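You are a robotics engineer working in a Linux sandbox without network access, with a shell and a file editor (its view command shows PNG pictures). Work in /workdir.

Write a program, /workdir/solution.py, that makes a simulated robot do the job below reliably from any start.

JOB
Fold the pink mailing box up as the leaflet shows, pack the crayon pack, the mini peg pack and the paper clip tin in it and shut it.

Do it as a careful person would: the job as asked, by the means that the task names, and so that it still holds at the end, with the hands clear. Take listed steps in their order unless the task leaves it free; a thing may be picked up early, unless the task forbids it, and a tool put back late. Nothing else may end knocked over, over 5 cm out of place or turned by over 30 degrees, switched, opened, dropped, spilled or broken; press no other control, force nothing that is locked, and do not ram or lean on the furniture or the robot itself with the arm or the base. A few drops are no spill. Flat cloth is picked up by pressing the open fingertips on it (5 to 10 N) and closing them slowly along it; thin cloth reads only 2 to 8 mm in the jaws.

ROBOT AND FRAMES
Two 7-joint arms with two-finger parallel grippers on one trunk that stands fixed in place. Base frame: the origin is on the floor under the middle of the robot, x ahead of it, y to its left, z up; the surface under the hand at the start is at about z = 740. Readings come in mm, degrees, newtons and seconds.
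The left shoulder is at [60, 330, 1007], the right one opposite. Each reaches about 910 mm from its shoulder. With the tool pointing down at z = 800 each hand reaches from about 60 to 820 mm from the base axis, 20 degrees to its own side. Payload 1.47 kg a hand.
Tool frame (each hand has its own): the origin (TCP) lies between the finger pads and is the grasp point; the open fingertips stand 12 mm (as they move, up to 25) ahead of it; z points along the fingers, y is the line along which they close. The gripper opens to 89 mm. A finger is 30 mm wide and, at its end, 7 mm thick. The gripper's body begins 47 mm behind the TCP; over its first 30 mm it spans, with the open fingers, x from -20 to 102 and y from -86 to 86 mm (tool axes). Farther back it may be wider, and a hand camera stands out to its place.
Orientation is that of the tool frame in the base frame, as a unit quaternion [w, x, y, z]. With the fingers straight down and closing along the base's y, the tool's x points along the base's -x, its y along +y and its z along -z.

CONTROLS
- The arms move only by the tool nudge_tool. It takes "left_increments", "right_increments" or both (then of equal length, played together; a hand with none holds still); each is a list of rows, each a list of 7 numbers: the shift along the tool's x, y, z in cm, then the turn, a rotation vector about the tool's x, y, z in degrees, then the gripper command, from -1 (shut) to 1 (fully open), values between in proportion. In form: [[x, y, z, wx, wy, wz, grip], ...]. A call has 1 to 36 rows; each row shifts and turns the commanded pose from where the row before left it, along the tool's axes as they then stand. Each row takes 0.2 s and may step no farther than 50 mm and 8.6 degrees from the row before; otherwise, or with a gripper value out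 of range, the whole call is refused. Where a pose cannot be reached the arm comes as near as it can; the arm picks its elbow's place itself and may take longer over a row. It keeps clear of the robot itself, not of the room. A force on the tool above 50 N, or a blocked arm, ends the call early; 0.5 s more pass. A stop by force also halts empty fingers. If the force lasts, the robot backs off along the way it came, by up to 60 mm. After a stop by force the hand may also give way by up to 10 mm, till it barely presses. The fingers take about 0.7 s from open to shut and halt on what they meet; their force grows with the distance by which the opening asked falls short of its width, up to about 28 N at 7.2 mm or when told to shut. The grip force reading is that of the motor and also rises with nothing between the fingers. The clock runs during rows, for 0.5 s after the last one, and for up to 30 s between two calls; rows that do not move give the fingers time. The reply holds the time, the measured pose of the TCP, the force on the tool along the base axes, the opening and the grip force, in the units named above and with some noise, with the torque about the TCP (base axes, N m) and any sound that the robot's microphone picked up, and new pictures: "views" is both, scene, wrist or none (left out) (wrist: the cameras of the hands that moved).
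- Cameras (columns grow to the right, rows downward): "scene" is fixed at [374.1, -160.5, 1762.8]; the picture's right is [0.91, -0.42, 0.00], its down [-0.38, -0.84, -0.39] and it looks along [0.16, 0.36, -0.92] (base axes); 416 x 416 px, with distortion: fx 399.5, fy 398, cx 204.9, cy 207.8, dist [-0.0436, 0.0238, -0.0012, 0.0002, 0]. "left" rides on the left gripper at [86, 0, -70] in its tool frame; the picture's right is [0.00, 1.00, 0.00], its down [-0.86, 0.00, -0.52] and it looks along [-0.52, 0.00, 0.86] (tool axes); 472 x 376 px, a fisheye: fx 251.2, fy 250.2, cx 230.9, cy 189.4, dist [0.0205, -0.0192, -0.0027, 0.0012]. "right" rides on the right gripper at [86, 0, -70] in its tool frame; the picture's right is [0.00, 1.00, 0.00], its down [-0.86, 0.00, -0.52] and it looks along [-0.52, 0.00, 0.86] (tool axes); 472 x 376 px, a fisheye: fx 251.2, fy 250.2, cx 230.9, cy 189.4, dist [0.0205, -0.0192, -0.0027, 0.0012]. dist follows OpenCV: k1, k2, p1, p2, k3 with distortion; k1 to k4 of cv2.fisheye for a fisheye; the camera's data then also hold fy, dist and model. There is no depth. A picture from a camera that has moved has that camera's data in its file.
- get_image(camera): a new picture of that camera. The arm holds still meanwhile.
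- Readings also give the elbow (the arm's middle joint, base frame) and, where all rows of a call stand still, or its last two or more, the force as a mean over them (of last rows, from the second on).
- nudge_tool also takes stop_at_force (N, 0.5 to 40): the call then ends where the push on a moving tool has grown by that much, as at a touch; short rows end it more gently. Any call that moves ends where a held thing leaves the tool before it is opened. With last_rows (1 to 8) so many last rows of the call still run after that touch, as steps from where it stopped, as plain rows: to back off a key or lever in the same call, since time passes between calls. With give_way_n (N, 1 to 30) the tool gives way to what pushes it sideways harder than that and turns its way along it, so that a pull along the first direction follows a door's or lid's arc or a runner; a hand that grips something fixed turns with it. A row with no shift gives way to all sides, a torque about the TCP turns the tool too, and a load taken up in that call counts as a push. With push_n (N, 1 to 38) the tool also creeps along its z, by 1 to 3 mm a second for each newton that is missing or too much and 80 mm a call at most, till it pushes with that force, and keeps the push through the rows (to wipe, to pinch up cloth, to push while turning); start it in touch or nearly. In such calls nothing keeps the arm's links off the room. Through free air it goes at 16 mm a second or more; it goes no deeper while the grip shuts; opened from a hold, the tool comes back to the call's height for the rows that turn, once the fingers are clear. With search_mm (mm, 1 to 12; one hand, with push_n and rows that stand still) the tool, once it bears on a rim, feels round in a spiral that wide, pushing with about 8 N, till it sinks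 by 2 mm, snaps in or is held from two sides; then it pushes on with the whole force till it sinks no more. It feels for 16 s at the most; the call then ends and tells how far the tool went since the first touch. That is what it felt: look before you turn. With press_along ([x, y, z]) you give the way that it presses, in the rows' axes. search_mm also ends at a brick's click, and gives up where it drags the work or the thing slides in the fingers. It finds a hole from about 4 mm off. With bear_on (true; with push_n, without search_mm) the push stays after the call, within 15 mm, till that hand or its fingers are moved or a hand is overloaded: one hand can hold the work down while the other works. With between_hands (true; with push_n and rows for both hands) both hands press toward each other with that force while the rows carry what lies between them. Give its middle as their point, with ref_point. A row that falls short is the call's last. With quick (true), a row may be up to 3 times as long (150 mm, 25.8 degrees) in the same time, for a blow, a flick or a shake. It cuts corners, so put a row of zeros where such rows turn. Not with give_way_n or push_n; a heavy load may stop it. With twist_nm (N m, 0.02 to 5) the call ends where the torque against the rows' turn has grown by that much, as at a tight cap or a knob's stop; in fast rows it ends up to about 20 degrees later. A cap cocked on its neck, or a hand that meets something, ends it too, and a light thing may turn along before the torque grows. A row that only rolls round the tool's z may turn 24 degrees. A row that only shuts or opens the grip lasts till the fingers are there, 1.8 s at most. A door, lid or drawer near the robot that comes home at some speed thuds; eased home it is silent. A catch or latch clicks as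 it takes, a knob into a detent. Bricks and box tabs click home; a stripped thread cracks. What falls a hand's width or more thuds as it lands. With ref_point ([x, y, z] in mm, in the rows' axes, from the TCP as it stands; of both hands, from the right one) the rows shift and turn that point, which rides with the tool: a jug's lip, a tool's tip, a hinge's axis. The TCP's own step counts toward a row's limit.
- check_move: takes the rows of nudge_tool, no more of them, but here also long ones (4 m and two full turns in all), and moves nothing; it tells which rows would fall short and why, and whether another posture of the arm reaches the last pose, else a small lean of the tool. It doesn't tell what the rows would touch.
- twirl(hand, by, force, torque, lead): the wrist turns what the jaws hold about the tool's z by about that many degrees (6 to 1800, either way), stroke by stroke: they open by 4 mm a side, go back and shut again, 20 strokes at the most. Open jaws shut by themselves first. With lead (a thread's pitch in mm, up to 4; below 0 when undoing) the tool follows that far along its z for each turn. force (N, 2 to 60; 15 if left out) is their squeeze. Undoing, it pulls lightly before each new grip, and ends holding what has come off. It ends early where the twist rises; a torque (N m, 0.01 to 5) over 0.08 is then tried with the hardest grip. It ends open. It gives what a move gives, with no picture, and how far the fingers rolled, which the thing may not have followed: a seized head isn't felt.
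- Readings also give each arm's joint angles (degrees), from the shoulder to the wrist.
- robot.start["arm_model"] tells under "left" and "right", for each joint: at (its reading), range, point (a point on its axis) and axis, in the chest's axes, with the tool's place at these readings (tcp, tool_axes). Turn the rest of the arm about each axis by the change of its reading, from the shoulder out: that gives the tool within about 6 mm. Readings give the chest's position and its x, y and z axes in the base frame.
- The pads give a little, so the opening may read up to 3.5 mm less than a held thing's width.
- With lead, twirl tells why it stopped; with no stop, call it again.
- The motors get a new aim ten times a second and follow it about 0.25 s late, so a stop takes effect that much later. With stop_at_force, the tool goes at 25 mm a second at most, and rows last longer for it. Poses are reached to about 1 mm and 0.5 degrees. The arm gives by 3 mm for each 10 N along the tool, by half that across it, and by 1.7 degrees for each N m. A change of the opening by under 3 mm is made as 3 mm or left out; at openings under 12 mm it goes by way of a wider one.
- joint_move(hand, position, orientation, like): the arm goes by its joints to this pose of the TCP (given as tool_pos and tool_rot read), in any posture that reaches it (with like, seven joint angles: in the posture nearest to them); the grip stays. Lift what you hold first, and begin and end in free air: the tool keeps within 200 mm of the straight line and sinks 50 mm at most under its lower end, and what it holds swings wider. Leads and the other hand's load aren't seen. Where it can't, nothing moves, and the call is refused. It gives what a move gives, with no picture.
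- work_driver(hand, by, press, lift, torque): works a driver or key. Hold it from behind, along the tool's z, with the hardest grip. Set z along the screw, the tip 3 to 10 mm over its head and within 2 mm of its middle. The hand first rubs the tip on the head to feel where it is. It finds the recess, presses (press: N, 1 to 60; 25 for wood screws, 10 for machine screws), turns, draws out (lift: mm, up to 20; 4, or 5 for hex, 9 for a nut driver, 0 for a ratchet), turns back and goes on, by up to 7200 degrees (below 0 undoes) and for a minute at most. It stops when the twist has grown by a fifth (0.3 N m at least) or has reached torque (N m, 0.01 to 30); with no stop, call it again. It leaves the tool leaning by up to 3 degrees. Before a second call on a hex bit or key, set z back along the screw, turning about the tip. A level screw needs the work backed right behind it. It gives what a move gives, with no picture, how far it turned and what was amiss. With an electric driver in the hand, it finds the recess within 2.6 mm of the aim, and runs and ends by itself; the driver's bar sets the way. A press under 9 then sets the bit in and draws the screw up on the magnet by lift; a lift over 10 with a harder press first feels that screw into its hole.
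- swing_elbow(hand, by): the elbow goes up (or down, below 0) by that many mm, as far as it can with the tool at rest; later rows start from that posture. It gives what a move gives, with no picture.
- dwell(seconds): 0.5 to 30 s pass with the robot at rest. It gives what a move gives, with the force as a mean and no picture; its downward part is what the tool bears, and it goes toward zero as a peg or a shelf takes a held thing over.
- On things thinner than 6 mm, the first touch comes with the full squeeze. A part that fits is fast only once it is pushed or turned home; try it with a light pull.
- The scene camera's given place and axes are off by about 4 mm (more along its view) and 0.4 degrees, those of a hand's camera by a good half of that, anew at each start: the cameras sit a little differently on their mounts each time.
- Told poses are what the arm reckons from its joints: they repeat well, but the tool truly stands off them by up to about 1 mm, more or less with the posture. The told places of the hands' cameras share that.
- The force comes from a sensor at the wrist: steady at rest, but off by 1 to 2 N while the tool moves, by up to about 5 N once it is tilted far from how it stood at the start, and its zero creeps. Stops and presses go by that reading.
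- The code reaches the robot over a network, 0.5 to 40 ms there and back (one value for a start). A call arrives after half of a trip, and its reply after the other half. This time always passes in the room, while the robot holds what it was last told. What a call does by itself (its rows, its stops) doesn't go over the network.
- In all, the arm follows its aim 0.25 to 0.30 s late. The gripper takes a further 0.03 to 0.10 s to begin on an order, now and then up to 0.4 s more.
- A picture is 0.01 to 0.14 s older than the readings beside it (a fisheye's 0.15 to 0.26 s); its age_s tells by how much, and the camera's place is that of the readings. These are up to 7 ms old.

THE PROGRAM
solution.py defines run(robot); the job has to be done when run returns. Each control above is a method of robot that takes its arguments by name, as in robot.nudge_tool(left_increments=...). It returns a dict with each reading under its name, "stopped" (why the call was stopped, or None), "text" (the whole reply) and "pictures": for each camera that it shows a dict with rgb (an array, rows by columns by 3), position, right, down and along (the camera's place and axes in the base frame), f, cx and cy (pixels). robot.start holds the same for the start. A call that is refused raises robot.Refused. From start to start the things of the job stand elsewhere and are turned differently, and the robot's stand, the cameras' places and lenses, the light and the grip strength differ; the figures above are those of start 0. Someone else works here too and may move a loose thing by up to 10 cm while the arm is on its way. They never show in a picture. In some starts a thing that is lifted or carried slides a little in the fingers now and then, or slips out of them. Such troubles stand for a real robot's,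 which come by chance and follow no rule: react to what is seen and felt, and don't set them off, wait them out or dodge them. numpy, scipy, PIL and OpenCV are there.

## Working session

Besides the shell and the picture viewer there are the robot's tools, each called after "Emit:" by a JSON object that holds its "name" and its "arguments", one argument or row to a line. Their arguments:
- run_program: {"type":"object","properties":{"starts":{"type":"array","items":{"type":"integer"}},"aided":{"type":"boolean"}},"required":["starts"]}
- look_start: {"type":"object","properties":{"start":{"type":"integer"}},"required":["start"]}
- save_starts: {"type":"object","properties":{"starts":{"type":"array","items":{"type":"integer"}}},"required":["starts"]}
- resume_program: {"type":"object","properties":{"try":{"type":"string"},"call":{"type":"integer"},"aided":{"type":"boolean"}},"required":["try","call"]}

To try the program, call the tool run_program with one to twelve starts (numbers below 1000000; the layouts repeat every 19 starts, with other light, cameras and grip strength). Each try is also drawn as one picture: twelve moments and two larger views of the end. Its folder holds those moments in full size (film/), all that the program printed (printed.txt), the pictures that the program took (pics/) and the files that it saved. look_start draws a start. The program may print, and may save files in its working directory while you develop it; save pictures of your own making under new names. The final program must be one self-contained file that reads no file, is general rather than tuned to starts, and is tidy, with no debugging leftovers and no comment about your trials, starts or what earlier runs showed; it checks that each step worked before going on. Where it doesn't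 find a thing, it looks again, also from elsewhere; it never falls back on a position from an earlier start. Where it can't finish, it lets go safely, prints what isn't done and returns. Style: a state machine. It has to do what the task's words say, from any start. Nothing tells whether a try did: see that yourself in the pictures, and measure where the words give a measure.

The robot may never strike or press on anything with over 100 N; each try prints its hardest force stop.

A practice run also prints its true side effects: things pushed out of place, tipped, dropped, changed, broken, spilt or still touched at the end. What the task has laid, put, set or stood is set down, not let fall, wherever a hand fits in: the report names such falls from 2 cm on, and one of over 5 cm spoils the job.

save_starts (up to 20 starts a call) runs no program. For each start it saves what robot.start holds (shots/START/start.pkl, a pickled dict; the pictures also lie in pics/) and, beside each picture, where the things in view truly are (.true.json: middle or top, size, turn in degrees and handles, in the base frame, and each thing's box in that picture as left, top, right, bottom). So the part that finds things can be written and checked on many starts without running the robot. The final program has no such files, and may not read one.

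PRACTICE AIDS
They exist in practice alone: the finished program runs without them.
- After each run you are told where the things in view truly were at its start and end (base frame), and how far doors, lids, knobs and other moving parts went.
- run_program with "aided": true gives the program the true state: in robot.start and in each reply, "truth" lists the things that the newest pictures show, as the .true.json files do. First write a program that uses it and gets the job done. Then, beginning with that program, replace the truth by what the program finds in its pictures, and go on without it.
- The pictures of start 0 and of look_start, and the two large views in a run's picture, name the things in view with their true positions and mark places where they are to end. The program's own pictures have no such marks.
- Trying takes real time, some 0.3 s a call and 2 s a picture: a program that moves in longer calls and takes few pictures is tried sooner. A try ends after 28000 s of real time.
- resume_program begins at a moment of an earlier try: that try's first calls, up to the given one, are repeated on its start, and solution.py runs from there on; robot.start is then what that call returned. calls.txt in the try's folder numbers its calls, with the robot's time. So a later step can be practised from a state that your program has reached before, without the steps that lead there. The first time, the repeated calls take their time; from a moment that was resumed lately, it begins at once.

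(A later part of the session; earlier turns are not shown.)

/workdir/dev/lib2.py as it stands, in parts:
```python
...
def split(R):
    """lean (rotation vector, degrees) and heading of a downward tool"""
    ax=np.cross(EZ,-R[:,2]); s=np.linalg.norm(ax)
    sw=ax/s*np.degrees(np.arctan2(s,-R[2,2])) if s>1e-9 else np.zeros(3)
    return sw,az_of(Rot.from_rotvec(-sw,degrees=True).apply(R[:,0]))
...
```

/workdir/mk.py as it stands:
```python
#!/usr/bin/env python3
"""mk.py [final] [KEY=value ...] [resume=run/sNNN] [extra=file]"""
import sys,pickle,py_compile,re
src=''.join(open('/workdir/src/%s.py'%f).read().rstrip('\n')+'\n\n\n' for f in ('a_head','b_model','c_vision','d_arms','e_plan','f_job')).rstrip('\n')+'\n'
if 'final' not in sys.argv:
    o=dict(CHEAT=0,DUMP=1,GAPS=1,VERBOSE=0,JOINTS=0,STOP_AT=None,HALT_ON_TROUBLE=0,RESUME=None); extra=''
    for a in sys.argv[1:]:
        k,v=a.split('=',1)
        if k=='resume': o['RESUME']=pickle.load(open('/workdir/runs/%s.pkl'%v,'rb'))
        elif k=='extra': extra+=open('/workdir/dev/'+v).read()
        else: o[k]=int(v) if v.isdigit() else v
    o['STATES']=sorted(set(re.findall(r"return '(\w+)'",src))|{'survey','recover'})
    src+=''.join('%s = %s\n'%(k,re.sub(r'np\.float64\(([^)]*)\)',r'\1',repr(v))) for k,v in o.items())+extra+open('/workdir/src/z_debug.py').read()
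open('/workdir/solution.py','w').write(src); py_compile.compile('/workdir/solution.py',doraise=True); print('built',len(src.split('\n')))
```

```bash
cd /workdir; cat src/z_debug.py; cat dev/ed.py dev/lp.sh dev/x9.py dev/d1.py dev/vt.py dev/tv.py dev/te.py
```

```text
# ======== development harness (not part of the final program)
import pickle, time, traceback
np.set_printoptions(precision=1, suppress=True, linewidth=200)
TN = {'right side': side(1), 'left side': side(-1), 'right front ear': ear(1, 1), 'left front ear': ear(1, -1), 'right back ear': ear(-1, 1),
      'left back ear': ear(-1, -1), 'right lid wing': wing(1), 'left lid wing': wing(-1), 'lid flap': 'flap', 'lid': 'lid', 'back wall': 'back wall',
      'front wall': 'front wall', 'wall top': 'wall top', 'inner wall': 'inner wall'}
def ab(n): return ''.join(w[0] for w in n.split()).upper() + (n[-2] if n[-1] == '1' else '')
class Dev:
    joints = {}; truth = {}; fresh = set(); calls = 0; dumps = 0; job = None; log = None; clock = 0; state = ''; asked = []
def say(*a, loud=False):
    line = ' '.join(str(x) for x in (Dev.calls, *a))
    open('log.txt', 'a').write(line + '\n')
    if loud: print(line)
class Spy:
    def __init__(s, r):
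        s.r = r; s.start = r.start; s.Refused = r.Refused; s.note(r.start)
    def note(s, rep):
        Dev.clock = rep.get('clock', Dev.clock)
        if rep.get('truth'):
            Dev.fresh = set()
            for t in rep['truth']:
                n = t['name'].replace('pink mailing box ', ''); Dev.truth[n] = t; Dev.fresh.add(n)
        for h in OTHER:
            if h + '_joint angles' in rep:
                j = vec(*rep[h + '_joint angles']); old = Dev.joints.get(h)
                if JOINTS and (old is None or np.abs(j - old)[:6].max() > JOINTS):
                    Dev.joints[h] = j; say('      J', h[0], j.astype(int), 'tcp', vec(*rep[h + '_tool_pos']).astype(int), 'elbow', vec(*rep[h + '_elbow']).astype(int))
        for l in rep['text'].split('\n'):
            if 'heard' in l: say('   ', l[:80])
        if rep.get('stopped') and 'as was asked' not in rep['stopped']: say('    STOP', rep['stopped'][:110], loud='left the tool' not in rep['stopped'])
        return rep
    def __getattr__(s, n):
        def f(**kw):
            Dev.calls += 1
            return s.note(getattr(s.r, n)(**kw))
        return f
def true_box():
    T = Dev.truth; t = T['pink mailing box']; c = vec(*t['centre'][:2]); th = t['yaw'] - 90
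    ref = {'right side': (0, 86.5), 'left side': (0, -86.5), 'back wall': (-66.5, 0), 'front wall': (66.5, 0)}
    if abs(T.get('back wall', {}).get('now', 9)) < 1.5:
        ref['lid'] = (-120, 0)
        if abs(T.get('lid', {}).get('now', 9)) < 1.5: ref['lid flap'] = (-242, 0)
    P = [(ref[n], T[n]['pivot'][:2]) for n in ref if n in Dev.fresh] + [((0, 0), c)]
    if len(P) >= 3:
        A = np.array([p[0] for p in P], float); Q = np.array([p[1] for p in P], float); a = A - A.mean(0); q = Q - Q.mean(0)
        th = np.degrees(np.arctan2((a[:, 0] * q[:, 1] - a[:, 1] * q[:, 0]).sum(), (a * q).sum()))
        c = Q.mean(0) - turn(th * EZ)[:2, :2] @ A.mean(0)
    return Frame(*c, th), {TN[n]: T[n]['now'] for n in TN if n in T}
def tangles(): return ' '.join('%s=%.0f' % (ab(n), a) for n, a in true_box()[1].items() if abs(a) > 1.5)
def pack_pic(p):
    return dict(data={k: (np.asarray(v) if k == 'rgb' else v) for k, v in p.data.items()}, hands=p.hands, mount=p.camera.mount.copy(), white=p.camera.white, cam=id(p.camera))
_pi = Picture.__init__
def _pinit(s, data, camera, hands):
    _pi(s, data, camera, hands); s.hands = hands
Picture.__init__ = _pinit
_measure = Worker.measure
def measure(s, pictures, *a, **kw):
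    changed = set(s.unsure)
    before = (*s.box.origin[:2], s.box.angle), dict(s.angles); pics = [pack_pic(p) for p in pictures]; err = None
    try: _measure(s, pictures, *a, **kw)
    except Trouble as e: err = e
    Dev.dumps += 1
    if 'pink mailing box' in Dev.truth:
        tb, ta = true_box()
        if DUMP: pickle.dump(dict(pics=pics, locked=set(s.locked), before=before, changed=changed, args=(a[:1], {k: v for k, v in kw.items() if k != 'cameras'}), state=Dev.state, box=(*tb.origin[:2], tb.angle), angles=ta), open('m%02d.pkl' % Dev.dumps, 'wb'))
        e = np.r_[tb.local(s.box.origin)[:2], wrap(s.box.angle - tb.angle)]
        bad = ['%s %.0f/%.0f' % (ab(n), s.angles.get(n, 0), v) for n, v in ta.items() if abs(s.angles.get(n, 0) - v) > 4 or n in changed]
        say(' m%02d' % Dev.dumps, 'err', e, 'moved', Frame(*before[0]).local(tb.origin)[:2], '%.1f' % wrap(tb.angle - before[0][2]), *bad, err or '')
        if CHEAT:
            s.box = tb; s.unsure = set(); s.angles = {n: v for n, v in ta.items() if abs(v) > 3 or n in s.angles}; return
    else:
        if DUMP: pickle.dump(dict(pics=pics, locked=set(s.locked), before=before, changed=changed, args=(a[:1], {k: v for k, v in kw.items() if k != 'cameras'}), state=Dev.state, box=(*s.box.origin[:2], s.box.angle), angles=dict(s.angles)), open('m%02d.pkl' % Dev.dumps, 'wb'))
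        say(' m%02d' % Dev.dumps, s.box.origin[:2], '%.1f' % s.box.angle, *['%s=%.0f' % (ab(n), v) for n, v in s.angles.items()], err or '')
    if err: raise err
Worker.measure = measure
_spot = Worker.spot
def spot(s, pictures, thing, around=(550, 0), span=640):
    Dev.asked = []; before = thing.frame; floor = thing.floor
    r = _spot(s, pictures, thing, around, span); t = Dev.truth.get(thing.name) if thing.name in Dev.fresh or span > 200 else None
    if DUMP and span < 200: pickle.dump(dict(pics=[pack_pic(p) for p in pictures], thing=thing.name, around=around, span=span, floor=floor, fallen=thing.fallen, truth=t), open('t%03d.pkl' % Dev.calls, 'wb'))
    if span < 200 or thing.fallen or not r:
        sc = {}
        for n, x in Dev.asked: sc[n] = max(sc.get(n, -9), x)
        box = s.box or Frame(0, 0, 0)
        say('  look' if span < 200 else '  far', thing.name[:6], *['%s %.2f' % x for x in sc.items()], 'miss %.0f' % length(thing.frame.origin - before.origin) if r and before else 'NOT SEEN', 'up %.0f' % thing.raised if thing.fallen else '',
            *(('err', thing.frame.origin[:2] - t['centre'][:2], 0 if thing.round else round(wrap(thing.frame.angle - t['yaw'], 180)), 'in box', box.local(vec(*t['centre'])), 'tilt', t['tilt']) if t and thing.frame else ('at', thing.frame and box.local(thing.frame.origin)[:2])))
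    return r
Worker.spot = spot
def spy_finder(name):
    f = globals()[name]
    def g(*a):
        r = f(*a); Dev.asked.append((name[5:], r[0])); return r
    globals()[name] = g
for _n in ('find_label', 'find_disc', 'find_patch'): spy_finder(_n)
_move = Arms.move
def move(s, hand, way, step=48, angle=8.4, **kw):
    tr = s.divide(hand, way, step, angle); o = OTHER[hand]; B = (*s.pose(o), s.width(o))
    near = [x for x in tr[::3] + tr[-1:] if length(x[0] - B[0]) < 200]
    if near and GAPS:
        g = min(hand_gap(x, B) for x in near)
        if g < 8: say('    GAP', hand, round(g))
    r = _move(s, hand, way, step, angle, **kw)
    off = length(s.pose(hand)[0] - tr[-1][0])
    if VERBOSE or (off > 22 and not r and 'push_n' not in kw) or (off > 6 and not r and 'push_n' not in kw and (length(s.force(hand)) > 8 or reach_left(hand, *tr[-1][:2]) < 30)) or (length(s.force(hand)) > 20 and 'push_n' not in kw):
        b = Dev.job.box or Frame(0, 0, 0)
        say('    ', hand[0], b.local(s.pose(hand)[0]), 'off %.0f' % off, 'F', s.force(hand) @ b.axes, 'w', s.width(hand), tangles() if VERBOSE and 'pink mailing box' in Dev.truth else '')
        if off > 6 and not r and "push_n" not in kw and length(s.force(hand)) < 8 and (off > 20 or reach_left(hand, *tr[-1][:2]) < 30): say('       ', [int(x) for x in s.reply[hand + '_joint angles']], 'reach %.0f' % reach_left(hand, *tr[-1][:2]), s.reply['text'].split('clock')[0][:500].replace('\n', ' '))
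    return r
Arms.move = move
def save_state(job):
    d = dict(box=job.box and (*job.box.origin[:2], job.box.angle), leaflet=job.leaflet and (*job.leaflet.origin[:2], job.leaflet.angle), edge=job.edge and (*job.edge.origin[:2], job.edge.angle),
             angles=job.angles, holds=job.holds, things=[(t.frame and (*t.frame.origin[:2], t.frame.angle), t.floor) for t in job.things], packed=[t.packed for t in job.things], task=job.task, unsure=sorted(job.unsure), locked=sorted(job.locked),
             cams={h: (c.mount.tolist(), None if c.white is None else c.white.tolist()) for h, c in job.arms.cameras.items()},
             widths={h: job.arms.aim[h][2] for h in OTHER}, state=Dev.state, calls=Dev.calls, truth=Dev.truth)
    pickle.dump(d, open('s%03d.pkl' % Dev.calls, 'wb'))
def load_state(job, d):
    job.box, job.leaflet, job.edge = (Frame(*d[k]) if d[k] else None for k in ('box', 'leaflet', 'edge')); job.angles = d['angles']; job.holds = d['holds']
    for t, (f, fl) in zip(job.things, d['things']): t.frame, t.floor = f and Frame(*f), fl
    for t, p in zip(job.things, d.get('packed', ())): t.packed = p
    job.task = d.get('task', d['state']); job.unsure = set(d.get('unsure', ())); job.locked = set(d.get('locked', ()))
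    for h, (m, w) in d['cams'].items():
        job.arms.cameras[h].mount = np.array(m); job.arms.cameras[h].white = w and np.array(w, np.float32); job.arms.aim[h] = (*job.arms.aim[h][:2], d['widths'][h])
    Dev.calls = d['calls']; Dev.truth = {**d['truth'], **Dev.truth}
class Halt(Exception): pass
def wrap_state(name):
    f = getattr(Job, name)
    def g(s):
        if RESUME and Dev.job is None:
            Dev.job = s; load_state(s, RESUME); return RESUME['state']
        Dev.job = s; Dev.state = name
        if name == STOP_AT: raise Halt
        if DUMP: save_state(s)
        say('==', name, 't=%d' % Dev.clock, tangles() if 'pink mailing box' in Dev.truth else '')
        try: return f(s)
        except Trouble as e:
            say('TROUBLE', name, e)
            if HALT_ON_TROUBLE: raise Halt
            raise
    setattr(Job, name, g)
for _n in STATES: wrap_state(_n)
_run = run
def run(robot):
    try: _run(Spy(robot))
    except Halt: pass
    say('END', Dev.state, 't=%d' % Dev.clock, tangles() if 'pink mailing box' in Dev.truth else '', loud=True)
def sub(f,old,new,n=1):
    s=open(f).read(); assert s.count(old)>=1,(f,old); open(f,'w').write(s.replace(old,new,n))
def between(f,a,b,new):
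    s=open(f).read(); i=s.index(a); j=s.index(b,i) if b else len(s); open(f,'w').write(s[:i]+new+s[j:])
A,B,V,D,P,J,Z=['/workdir/src/%s.py'%n for n in ('a_head','b_model','c_vision','d_arms','e_plan','f_job','z_debug')]
#!/bin/bash
# pack log, short
for d in /workdir/runs/$1*; do echo "## ${d##*/}"; sed -n '/== pack/,$p' $d/log.txt | grep -vE '== pack|== recover|STOP|injected' | grep -vE ' m[0-9]+ err \[ ?-?[01]\.[0-9]? +-?[01]\.[0-9]? +-?0\.[0-9]? ?\] moved \[ ?-?[0-2]\.[0-9]? +-?[0-2]\.[0-9]? ?\]' | grep -vE 'miss [01] up' | sed -E 's/ +/ /g; s/(== [a-z_]+ t=[0-9]+).*/\1/; s/in box //; s/look //; s/label/L/' | cut -c1-105 | head -${2:-40}; done
_carry = Worker.carry
def carry(self, grasp, goal, height):
    k = self.things.index(grasp.thing); drops = DROPS.get(k)
    if not drops: return _carry(self, grasp, goal, height)
    a, b, yaw = drops.pop(0)
    _carry(self, grasp, Frame(*self.box.world((a, b, 0))[:2], goal.angle + yaw), RIM + SLIDE)
    self.arms.grip(grasp.hand, min(grasp.width + 25, 89)); self.arms.grip(grasp.hand, grasp.width - 10)
    say('DROP', grasp.thing.name, a, b, yaw)
    raise Trouble('injected')
Worker.carry = carry
MOST_STATES = 32
DROPS = {0: [(0, 96, 0)], 1: [(0, 97, 0)], 2: [(-10, 97, 0)]}
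import glob,json,time,pickle,sys,os
for f in ('a_head','b_model','c_vision','d_arms','e_plan','f_job'): exec(open('/workdir/src/%s.py'%f).read())
np.set_printoptions(precision=1,suppress=True,linewidth=200)
def loadd(f):
    p=json.load(open(f[:-4]+'.json')); p['rgb']=cv2.cvtColor(cv2.imread(f),cv2.COLOR_BGR2RGB); return p
def save(n,im): cv2.imwrite('/workdir/v/'+n+'.png',cv2.cvtColor(im,cv2.COLOR_RGB2BGR))
def tile(ims,n):
    H=max(i.shape[0] for i in ims); Wd=max(i.shape[1] for i in ims)
    ims=[np.pad(i,((0,H-i.shape[0]),(0,Wd-i.shape[1]),(0,0))) for i in ims]
    while len(ims)%n: ims.append(ims[0]*0)
    return np.vstack([np.hstack(ims[r:r+n]) for r in range(0,len(ims),n)])
def mkpic(f,cam,w=89):
    d=loadd(f); r,dn,al=(np.array(d[k]) for k in ('right','down','along'))
    z=-0.5195*dn+0.8545*al; z/=length(z); x=np.cross(r,z); R=np.array([x,r,z]).T
    return Picture(d,cam,[(np.array(d['position'])-R@vec(86,0,-70),R,w)])
def truth_frame(T):
    t=T['pink mailing box']; c=vec(*t['centre'][:2])
    ref={'right side':(0,86.5),'left side':(0,-86.5),'back wall':(-66.5,0),'front wall':(66.5,0),'lid':(-120,0),'lid flap':(-242,0),'wall top':(120,0),'inner wall':(126.5,0)}
    P=[(ref[n],T[n]['pivot'][:2]) for n in ref if n in T]+[((0,0),c)]
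    A=np.array([p[0] for p in P],float); Q=np.array([p[1] for p in P],float); a=A-A.mean(0); q=Q-Q.mean(0)
    th=np.degrees(np.arctan2((a[:,0]*q[:,1]-a[:,1]*q[:,0]).sum(),(a*q).sum()))
    c=Q.mean(0)-turn(th*EZ)[:2,:2]@A.mean(0); return Frame(*c,th)
def err(f,t): return np.r_[t.local(f.origin)[:2],wrap(f.angle-t.angle)]
def dots(im,px,col,k=1):
    for p in px: cv2.circle(im,(int((p[0]+.5)*k),int((p[1]+.5)*k)),1,col,-1)
def loadm(f):
    d=pickle.load(open(f,'rb')); cams={}; pics=[]
    for p in d['pics']:
        if p['cam'] not in cams:
            c=cams[p['cam']]=Camera(); c.white=p['white']; c.mount=p['mount'].copy()
        pics.append(Picture(p['data'],cams[p['cam']],p['hands']))
    d['pictures']=pics; d['true']=Frame(*d['box']); return d
def ab(n): return ''.join(w[0] for w in n.split()).upper() + (n[-2] if n[-1] == '1' else '')
def overlay(pic,frame,angles,search=4,k=2):
    im=cv2.resize(np.asarray(pic.data['rgb']),None,fx=k,fy=k,interpolation=cv2.INTER_CUBIC)
    pl=place_panels(frame,angles)
    o,f,px,n=card_edges(pic,pl,list(PANELS)); dots(im,px,(0,255,0),k)
    o,f,px,n=match_edges(pic,pl,list(PANELS),search); dots(im,px,(0,120,255),k)
    return im
exec(open('/workdir/dev/vt.py').read())
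def loadt(f):
    d=pickle.load(open(f,'rb')); p=d['pics'][0]; c=Camera(); c.white=p['white']; c.mount=p['mount'].copy()
    d['picture']=Picture(p['data'],c,p['hands']); return d
THINGS={t.name:t for t in [Thing('crayon pack', (92, 44), (80, 30), teal, 4,(0,180)),Thing('mini peg pack', (62, 40), (53.5, 27), yellow, 51,(90,270)),Thing('paper clip tin', (48, 48), (41.5, 41.5), purple, -47,range(0,360,30))]}
if __name__=='__main__':
    ims=[]
    for f in sys.argv[1:]:
        d=loadt('/workdir/runs/'+f+'.pkl'); p=d['picture']; t=d['truth']; c=t['centre']
        top=grid(c[0]+np.arange(-70,70,.5),c[1]+np.arange(-70,70,.5),c[2]+8)
        px=p.project(top).astype(np.float32); im=cv2.remap(np.asarray(p.data['rgb']),px,None,cv2.INTER_CUBIC)
        th=THINGS[d['thing']]; ev=np.sqrt(np.clip(p.read(p.colour(th.colour),top)/0.8,0.05,1))*p.shows(top)
        ims.append(np.vstack([im,np.repeat((ev*255).astype(np.uint8)[...,None],3,2)]))
    save('a',tile(ims,5))
exec(open('/workdir/dev/tv.py').read().split("if __name__")[0])
from multiprocessing import Pool
def one(f):
    d=loadt(f); t=d['truth']
    if not t or d.get('height',0)>30: return None
    th=THINGS[d['thing']]; c=vec(*t['centre']); th.floor=d.get('floor',d.get('height',16)-16); out=[]
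    for find in (find_label,find_disc if th.round else find_patch):
        sc,fr=find(d['picture'],th,d['around'],170)
        out.append((length(fr.origin[:2]-c[:2]) if fr else 999,0 if th.round or not fr else abs(wrap(fr.angle-t['yaw'],180)),sc))
    tin=THINGS['paper clip tin']; sc,fr=find_disc(d['picture'],tin,d['around'],170)
    return f.split('runs/')[1][:-4],th.name,np.array(out),(round(sc,2),*fr.origin[:2].astype(int))
if __name__=='__main__':
    fs=sorted(sum([glob.glob('/workdir/runs/'+p+'/t*.pkl') for p in sys.argv[1].split(',')],[]))
    R=[r for r in Pool(2).map(one,fs) if r]; np.set_printoptions(precision=2)
    for n in THINGS:
        A=np.array([r[2] for r in R if r[1]==n]); print(n,len(A),'err mean',A[...,0].mean(0),'max',A[...,0].max(0),'ang',A[...,1].max(0),'score',A[...,2].min(0),A[...,2].max(0))
        for r in R:
            if r[1]==n and r[2][:,0].max()>7: print('   ',r[0],r[2].ravel())
    print(sorted([r[3][0] for r in R if r[1]!='paper clip tin']))
```

```bash
cd /workdir; ./mk.py final; cp -r src dev/old/src_070
```

```text
built 1707
```

Emit:
{"name": "run_program", "arguments": {
  "starts": [32,44,27]
}}

```text
start 32: the program ran to its end; ended at 884 s after 438 calls; force stops 0; side effects: none; picture: runs/070_start32/film.png
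truly, at the start (base frame, mm): pink mailing box middle [467.0, -1.0, 741.0], turned 107.0 degrees; crayon pack middle [670.0, -227.0, 748.0], turned -103.0 degrees; pink mailing box inside top [466.0, -1.0, 743.0], turned 107.0 degrees; mini peg pack middle [730.0, 276.0, 748.0], turned -81.0 degrees; paper clip tin middle [743.0, -54.0, 748.0], turned 173.0 degrees; pink mailing box left back ear middle [411.0, -136.0, 741.0], turned to 0.0 degrees (shut 90.0, open 0.0); pink mailing box right front ear middle [524.0, 134.0, 741.0], turned to -0.0 degrees (shut 90.0, open 0.0); pink mailing box left side middle [500.0, -109.0, 741.0], turned to -0.0 degrees (shut 90.0, open 0.0); pink mailing box left lid wing middle [320.0, -151.0, 741.0], turned to 0.0 degrees (shut 90.0, open 0.0); pink mailing box back wall middle [378.0, -28.0, 741.0], turned to -0.0 degrees (shut 90.0, open 0.0); pink mailing box left front ear middle [588.0, -83.0, 741.0], turned to -0.0 degrees (shut 90.0, open 0.0); pink mailing box right side middle [435.0, 107.0, 741.0], turned to -0.0 degrees (shut 90.0, open 0.0); pink mailing box lid middle [294.0, -53.0, 741.0], turned to -0.0 degrees (shut 90.0, open 0.0); pink mailing box inner wall middle [614.0, 43.0, 741.0], turned to -0.0 degrees (shut 90.0, open 0.0); pink mailing box wall top middle [585.0, 34.0, 741.0], turned to -0.0 degrees (shut 90.0, open 0.0); pink mailing box front wall middle [557.0, 26.0, 741.0], turned to -0.0 degrees (shut 90.0, open 0.0)
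truly, at the end (base frame, mm): pink mailing box middle [478.0, -57.0, 741.0], turned -1.0 degrees; pink mailing box wall top middle [477.0, -120.0, 795.0], turned to 79.5 degrees (shut 90.0, open 0.0); pink mailing box front wall middle [477.0, -123.0, 768.0], turned to 89.6 degrees (shut 90.0, open 0.0); pink mailing box lid flap middle [478.0, -112.0, 771.0], turned to 86.8 degrees (shut 90.0, open 0.0); pink mailing box right front ear middle [534.0, -121.0, 768.0], turned to 89.6 degrees (shut 90.0, open 0.0); pink mailing box lid middle [478.0, -50.0, 794.0], turned to 93.0 degrees (shut 90.0, open 0.0); pink mailing box left side middle [392.0, -56.0, 768.0], turned to 90.8 degrees (shut 90.0, open 0.0); pink mailing box right lid wing middle [559.0, -53.0, 774.0], turned to 93.0 degrees (shut 90.0, open 0.0); pink mailing box right side middle [564.0, -58.0, 768.0], turned to 90.9 degrees (shut 90.0, open 0.0); pink mailing box back wall middle [479.0, 11.0, 768.0], turned to 87.6 degrees (shut 90.0, open 0.0); pink mailing box right back ear middle [536.0, 6.0, 768.0], turned to 89.5 degrees (shut 90.0, open 0.0)
truly, parts that move: pink mailing box left back ear turns from 90 (shut) to 0 (open) degrees: 0 at the start, -2.7 to 158.7 on the way, 89.5 at the end; pink mailing box right front ear turns from 90 (shut) to 0 (open) degrees: -0 at the start, -5.3 to 147.4 on the way, 89.6 at the end; pink mailing box left side turns from 90 (shut) to 0 (open) degrees: -0 at the start, -0 to 135.8 on the way, 90.8 at the end; pink mailing box left lid wing turns from 90 (shut) to 0 (open) degrees: 0 at the start, 0 to 157.4 on the way, 91.3 at the end; pink mailing box back wall turns from 90 (shut) to 0 (open) degrees: -0 at the start, -1.6 to 90.5 on the way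, 87.6 at the end; pink mailing box left front ear turns from 90 (shut) to 0 (open) degrees: -0 at the start, -2.7 to 149.8 on the way, 89.6 at the end; pink mailing box right side turns from 90 (shut) to 0 (open) degrees: -0 at the start, -0 to 137.2 on the way, 90.9 at the end; pink mailing box lid turns from 90 (shut) to 0 (open) degrees: -0 at the start, -0.4 to 93 on the way, 93 at the end
Could not roll the front wall over and lock it: the front wall stands at 49 degrees.
The box is folded, packed and shut.

start 44: the program ran to its end; ended at 880 s after 432 calls; force stops 0; side effects: none; picture: runs/070_start44/film.png
truly, at the start (base frame, mm): pink mailing box middle [471.0, 189.0, 741.0], turned 137.0 degrees; crayon pack middle [665.0, -103.0, 748.0], turned 10.0 degrees; pink mailing box inside top [470.0, 187.0, 743.0], turned 137.0 degrees; mini peg pack middle [512.0, 443.0, 748.0], turned 64.0 degrees; paper clip tin middle [594.0, -291.0, 748.0], turned -118.0 degrees; pink mailing box left lid wing middle [419.0, -15.0, 741.0], turned to 0.0 degrees (shut 90.0, open 0.0); pink mailing box right front ear middle [452.0, 333.0, 741.0], turned to -0.0 degrees (shut 90.0, open 0.0); pink mailing box left back ear middle [490.0, 44.0, 741.0], turned to 0.0 degrees (shut 90.0, open 0.0); pink mailing box right side middle [388.0, 266.0, 741.0], turned to -0.0 degrees (shut 90.0, open 0.0); pink mailing box lid middle [347.0, 56.0, 741.0], turned to -0.0 degrees (shut 90.0, open 0.0); pink mailing box front wall middle [535.0, 257.0, 741.0], turned to -0.0 degrees (shut 90.0, open 0.0); pink mailing box wall top middle [555.0, 278.0, 741.0], turned to -0.0 degrees (shut 90.0, open 0.0); pink mailing box lid flap middle [290.0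, -5.0, 741.0], turned to 0.0 degrees (shut 90.0, open 0.0); pink mailing box inner wall middle [575.0, 300.0, 741.0], turned to -0.0 degrees (shut 90.0, open 0.0); pink mailing box right back ear middle [325.0, 198.0, 741.0], turned to 0.0 degrees (shut 90.0, open 0.0); pink mailing box back wall middle [407.0, 120.0, 741.0], turned to -0.0 degrees (shut 90.0, open 0.0)
truly, at the end (base frame, mm): pink mailing box middle [477.0, -54.0, 741.0], turned -3.0 degrees; pink mailing box wall top middle [474.0, -118.0, 795.0], turned to 77.9 degrees (shut 90.0, open 0.0); pink mailing box front wall middle [474.0, -121.0, 768.0], turned to 89.6 degrees (shut 90.0, open 0.0); pink mailing box inner wall middle [475.0, -114.0, 770.0], turned to 101.2 degrees (shut 90.0, open 0.0); pink mailing box lid flap middle [475.0, -109.0, 768.0], turned to 85.6 degrees (shut 90.0, open 0.0); pink mailing box right front ear middle [531.0, -120.0, 768.0], turned to 89.6 degrees (shut 90.0, open 0.0); pink mailing box lid middle [478.0, -47.0, 792.0], turned to 94.2 degrees (shut 90.0, open 0.0); pink mailing box left side middle [391.0, -50.0, 768.0], turned to 90.3 degrees (shut 90.0, open 0.0); pink mailing box left lid wing middle [397.0, -46.0, 773.0], turned to 92.9 degrees (shut 90.0, open 0.0); pink mailing box right lid wing middle [558.0, -53.0, 773.0], turned to 93.5 degrees (shut 90.0, open 0.0); pink mailing box right side middle [564.0, -58.0, 768.0], turned to 90.1 degrees (shut 90.0, open 0.0); pink mailing box back wall middle [480.0, 13.0, 768.0], turned to 87.7 degrees (shut 90.0, open 0.0); pink mailing box right back ear middle [537.0, 7.0, 768.0], turned to 89.5 degrees (shut 90.0, open 0.0)
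truly, parts that move: pink mailing box left lid wing turns from 90 (shut) to 0 (open) degrees: 0 at the start, 0 to 159.9 on the way, 92.9 at the end; pink mailing box right front ear turns from 90 (shut) to 0 (open) degrees: -0 at the start, -1.7 to 146.1 on the way, 89.6 at the end; pink mailing box left back ear turns from 90 (shut) to 0 (open) degrees: 0 at the start, -2.7 to 157.5 on the way, 89.5 at the end; pink mailing box right side turns from 90 (shut) to 0 (open) degrees: -0 at the start, -0 to 135.2 on the way, 90.1 at the end; pink mailing box lid turns from 90 (shut) to 0 (open) degrees: -0 at the start, -0.4 to 94.2 on the way, 94.2 at the end; pink mailing box front wall turns from 90 (shut) to 0 (open) degrees: -0 at the start, -0.1 to 90.9 on the way, 89.6 at the end; pink mailing box wall top turns from 90 (shut) to 0 (open) degrees: -0 at the start, -0.8 to 80.5 on the way, 77.9 at the end; pink mailing box lid flap turns from 90 (shut) to 0 (open) degrees: 0 at the start, 0 to 110.5 on the way, 85.6 at the end
Could not pack the things: stopped in row 18 (left hand): the held thing left the tool; the commanded pose is now the measured one.
The box is folded, packed and shut.

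start 27: the program ran to its end; ended at 916 s after 441 calls; force stops 0; side effects: none; picture: runs/070_start27/film.png
truly, at the start (base frame, mm): pink mailing box middle [583.0, -61.0, 741.0], turned 114.0 degrees; crayon pack middle [815.0, -297.0, 748.0], turned 144.0 degrees; pink mailing box inside top [582.0, -61.0, 743.0], turned 114.0 degrees; mini peg pack middle [651.0, 208.0, 748.0], turned -75.0 degrees; paper clip tin middle [710.0, -253.0, 748.0], turned 119.0 degrees; pink mailing box left lid wing middle [457.0, -229.0, 741.0], turned to 0.0 degrees (shut 90.0, open 0.0); pink mailing box left back ear middle [546.0, -202.0, 741.0], turned to 0.0 degrees (shut 90.0, open 0.0); pink mailing box lid middle [418.0, -135.0, 741.0], turned to -0.0 degrees (shut 90.0, open 0.0); pink mailing box right back ear middle [453.0, 4.0, 741.0], turned to 0.0 degrees (shut 90.0, open 0.0); pink mailing box right side middle [537.0, 43.0, 741.0], turned to -0.0 degrees (shut 90.0, open 0.0); pink mailing box lid flap middle [342.0, -169.0, 741.0], turned to 0.0 degrees (shut 90.0, open 0.0); pink mailing box back wall middle [498.0, -99.0, 741.0], turned to -0.0 degrees (shut 90.0, open 0.0); pink mailing box right front ear middle [621.0, 81.0, 741.0], turned to -0.0 degrees (shut 90.0, open 0.0); pink mailing box right lid wing middle [374.0, -44.0, 741.0], turned to 0.0 degrees (shut 90.0, open 0.0); pink mailing box left side middle [630.0, -164.0, 741.0], turned to -0.0 degrees (shut 90.0, open 0.0); pink mailing box front wall middle [668.0, -22.0, 741.0], turned to -0.0 degrees (shut 90.0, open 0.0)
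truly, at the end (base frame, mm): pink mailing box middle [506.0, -56.0, 741.0], turned -1.0 degrees; pink mailing box wall top middle [505.0, -119.0, 795.0], turned to 78.6 degrees (shut 90.0, open 0.0); pink mailing box front wall middle [505.0, -122.0, 768.0], turned to 89.6 degrees (shut 90.0, open 0.0); pink mailing box inner wall middle [505.0, -115.0, 770.0], turned to 100.5 degrees (shut 90.0, open 0.0); pink mailing box lid flap middle [506.0, -111.0, 768.0], turned to 85.3 degrees (shut 90.0, open 0.0); pink mailing box right front ear middle [562.0, -120.0, 768.0], turned to 89.6 degrees (shut 90.0, open 0.0); pink mailing box left side middle [420.0, -54.0, 768.0], turned to 89.7 degrees (shut 90.0, open 0.0); pink mailing box lid middle [506.0, -49.0, 792.0], turned to 94.4 degrees (shut 90.0, open 0.0); pink mailing box right lid wing middle [587.0, -52.0, 772.0], turned to 93.1 degrees (shut 90.0, open 0.0); pink mailing box right side middle [593.0, -57.0, 768.0], turned to 90.7 degrees (shut 90.0, open 0.0); pink mailing box back wall middle [507.0, 12.0, 768.0], turned to 87.8 degrees (shut 90.0, open 0.0); pink mailing box right back ear middle [564.0, 7.0, 768.0], turned to 89.6 degrees (shut 90.0, open 0.0)
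truly, parts that move: pink mailing box left lid wing turns from 90 (shut) to 0 (open) degrees: 0 at the start, 0 to 158.5 on the way, 92.7 at the end; pink mailing box left back ear turns from 90 (shut) to 0 (open) degrees: 0 at the start, -2.8 to 157.4 on the way, 89.8 at the end; pink mailing box lid turns from 90 (shut) to 0 (open) degrees: -0 at the start, -0.2 to 94.5 on the way, 94.4 at the end; pink mailing box right back ear turns from 90 (shut) to 0 (open) degrees: 0 at the start, -6.4 to 167.4 on the way, 89.6 at the end; pink mailing box right side turns from 90 (shut) to 0 (open) degrees: -0 at the start, -0 to 137.8 on the way, 90.7 at the end; pink mailing box lid flap turns from 90 (shut) to 0 (open) degrees: 0 at the start, 0 to 109.5 on the way, 85.3 at the end; pink mailing box back wall turns from 90 (shut) to 0 (open) degrees: -0 at the start, -1.2 to 90.5 on the way, 87.8 at the end; pink mailing box right front ear turns from 90 (shut) to 0 (open) degrees: -0 at the start, -6.4 to 145.7 on the way, 89.6 at the end
Could not pack the things: the mini peg pack is not in the fingers.
The box is folded, packed and shut.
```

View /workdir/runs/070_start32/film.png

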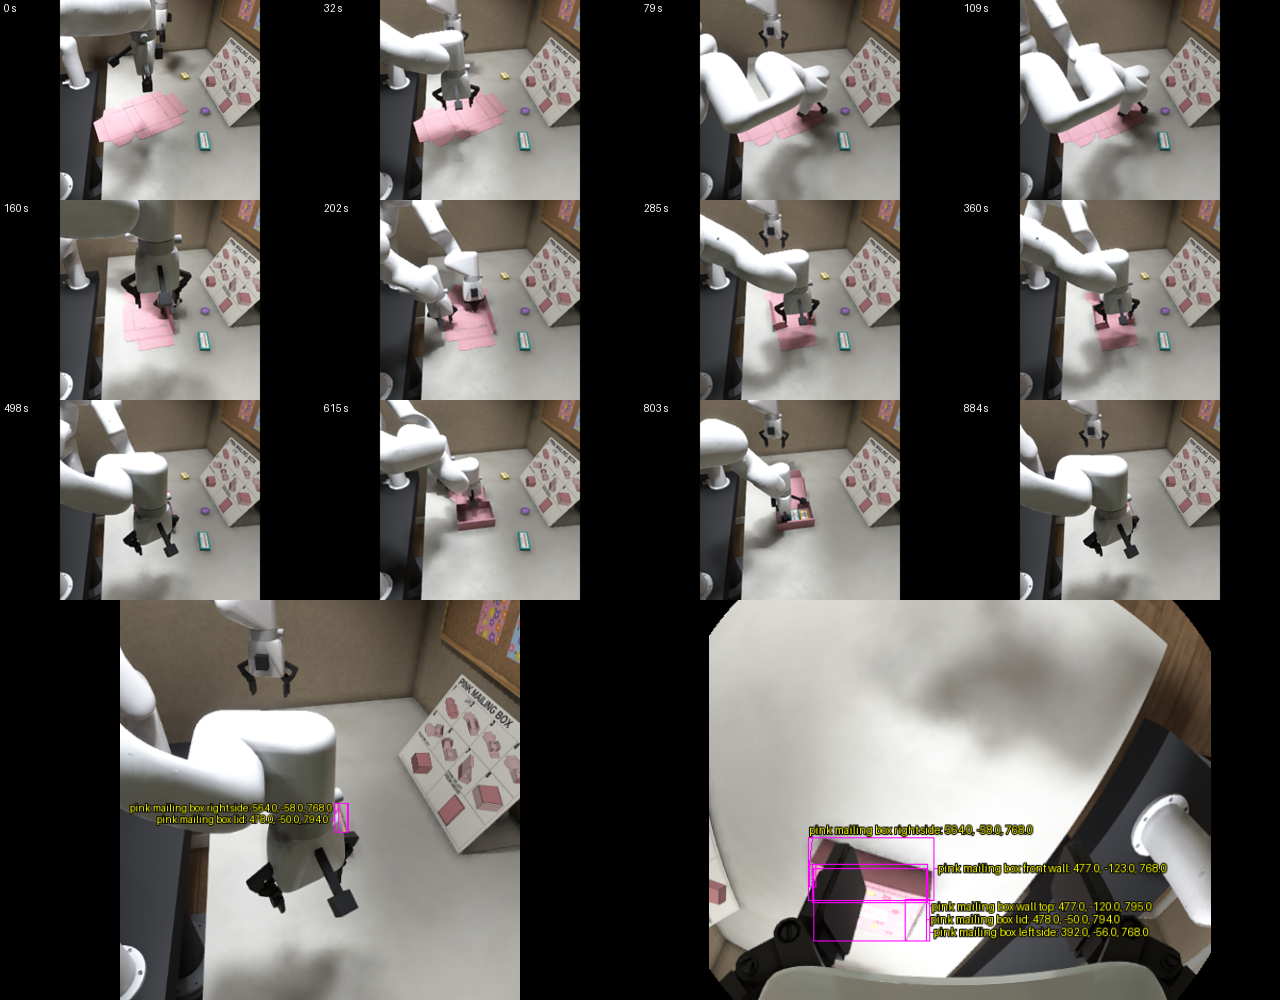

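```bash
cd /workdir; ls runs/070_start32 | head; ls runs/070_start32/pics | wc -l; sed -n 1,12p runs/070_start32/calls.txt | cut -c1-250
```

```text
calls.txt
film
film.png
pics
printed.txt
solution.py
176
1 5.3 s joint_move
2 6.5 s nudge_tool
3 11.9 s joint_move
4 13.0 s nudge_tool
5 13.1 s get_image
6 13.1 s get_image
7 14.4 s joint_move
8 15.6 s nudge_tool
9 16.8 s joint_move
10 18.0 s nudge_tool
11 18.0 s get_image
12 18.0 s get_image
```

```bash
cd /workdir; ls runs/070_start27/pics | grep png | tr '\n' ' '; echo; sed -n 300,380p runs/070_start27/calls.txt | awk '{printf "%s:%s:%s ", $1,$2,substr($4,1,3)}'; echo; ls runs/070_start32/pics | grep png | tr '\n' ' '
```

```text
000_left.png 000_right.png 000_scene.png 007_left.png 008_right.png 014_left.png 015_right.png 019_right.png 022_right.png 024_right.png 029_left.png 031_left.png 034_left.png 038_left.png 039_right.png 047_left.png 048_right.png 069_right.png 072_right.png 074_right.png 078_left.png 089_left.png 091_left.png 092_right.png 111_left.png 112_right.png 121_left.png 123_right.png 141_left.png 142_right.png 152_left.png 153_right.png 161_left.png 162_right.png 169_left.png 170_right.png 180_left.png 181_right.png 188_left.png 189_right.png 196_left.png 197_right.png 207_left.png 208_right.png 214_left.png 215_right.png 231_left.png 232_right.png 263_right.png 265_right.png 273_left.png 274_right.png 289_left.png 290_right.png 305_left.png 306_right.png 323_right.png 325_right.png 331_left.png 332_right.png 336_left.png 337_right.png 344_left.png 345_right.png 358_right.png 360_right.png 362_right.png 368_right.png 370_right.png 380_right.png 383_left.png 396_left.png 397_right.png 400_right.png 402_right.png 405_left.png 414_left.png 417_right.png 419_right.png 422_left.png 434_left.png 437_right.png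 439_right.png 441_right.png 452_right.png 454_right.png 456_right.png 462_left.png 463_right.png 472_left.png 473_right.png 489_right.png 491_right.png 
300:617.2:get 301:617.3:get 302:621.9:nud 303:623.7:nud 304:625.4:nud 305:630.4:nud 306:632.9:dwe 307:635.2:nud 308:637.0:nud 309:637.9:nud 310:641.3:nud 311:642.9:nud 312:647.0:nud 313:647.1:get 314:650.9:nud 315:650.9:get 316:655.7:nud 317:655.7:get 318:658.7:nud 319:659.7:nud 320:661.1:nud 321:668.1:nud 322:670.9:nud 323:670.9:get 324:674.4:nud 325:674.4:get 326:676.8:nud 327:678.4:nud 328:680.1:nud 329:687.6:nud 330:689.1:nud 331:691.6:nud 332:693.1:nud 333:694.9:nud 334:695.0:get 335:698.8:nud 336:702.6:nud 337:702.6:get 338:705.0:nud 339:706.6:nud 340:708.4:nud 341:710.8:nud 342:711.5:nud 343:713.7:nud 344:714.9:joi 345:716.1:nud 346:719.5:nud 347:720.3:joi 348:721.5:nud 349:721.5:get 350:721.5:get 351:730.3:nud 352:733.1:nud 353:733.1:get 354:736.9:nud 355:736.9:get 356:740.9:nud 357:744.3:nud 358:744.3:get 359:747.1:nud 360:748.7:nud 361:749.6:nud 362:753.8:nud 363:755.4:nud 364:758.0:nud 365:759.8:nud 366:759.8:get 367:764.2:nud 368:766.8:nud 369:766.8:get 370:770.6:nud 371:770.6:get 372:774.2:nud 373:777.6:nud 374:777.6:get 375:780.4:nud 376:781.8:nud 377:783.5:nud 378:785.1:nud 379:792.1:nud 380:793.7:nud 
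000_left.png 000_right.png 000_scene.png 007_left.png 008_right.png 014_left.png 015_right.png 019_right.png 022_right.png 024_right.png 029_left.png 031_left.png 034_left.png 038_left.png 039_right.png 047_left.png 048_right.png 069_right.png 072_right.png 074_right.png 078_left.png 079_right.png 096_left.png 097_right.png 101_right.png 110_left.png 111_right.png 128_left.png 129_right.png 139_left.png 140_right.png 147_left.png 148_right.png 155_left.png 156_right.png 166_left.png 167_right.png 174_left.png 175_right.png 182_left.png 183_right.png 193_left.png 194_right.png 201_left.png 202_right.png 217_left.png 218_right.png 255_right.png 257_right.png 267_left.png 268_right.png 271_right.png 280_left.png 281_right.png 313_right.png 315_right.png 322_left.png 323_right.png 338_left.png 339_right.png 354_left.png 355_right.png 372_right.png 374_right.png 380_left.png 381_right.png 383_left.png 384_right.png 386_left.png 387_right.png 400_right.png 402_right.png 404_right.png 414_right.png 417_left.png 427_left.png 430_right.png 436_right.png 438_right.png 448_right.png 450_right.png 452_right.png 458_left.png 459_right.png 468_left.png 469_right.png 485_right.png 487_right.png 
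```

```bash
cd /workdir; cat > dev/pp.py <<'E'
import sys,cv2,numpy as np
d='/workdir/runs/'+sys.argv[1]+'/pics/'
ims=[]
for n in sys.argv[3:]:
    import glob
    for f in sorted(glob.glob(d+n+'*.png')):
        im=cv2.imread(f); cv2.putText(im,f.split('/')[-1][:-4],(5,15),0,.5,(0,255,255),1); ims.append(im)
n=int(sys.argv[2])
H=max(i.shape[0] for i in ims); W=max(i.shape[1] for i in ims)
ims=[np.pad(i,((0,H-i.shape[0]),(0,W-i.shape[1]),(0,0))) for i in ims]
while len(ims)%n: ims.append(ims[0]*0)
cv2.imwrite('/workdir/v/a.png',np.vstack([np.hstack(ims[r:r+n]) for r in range(0,len(ims),n)]))
E
python3 dev/pp.py 070_start27 3 380 383 396 397 400 405; cp v/a.png v/b.png; python3 dev/pp.py 070_start32 3 217 218 255 257 280 281
```

```text
(no output)
```

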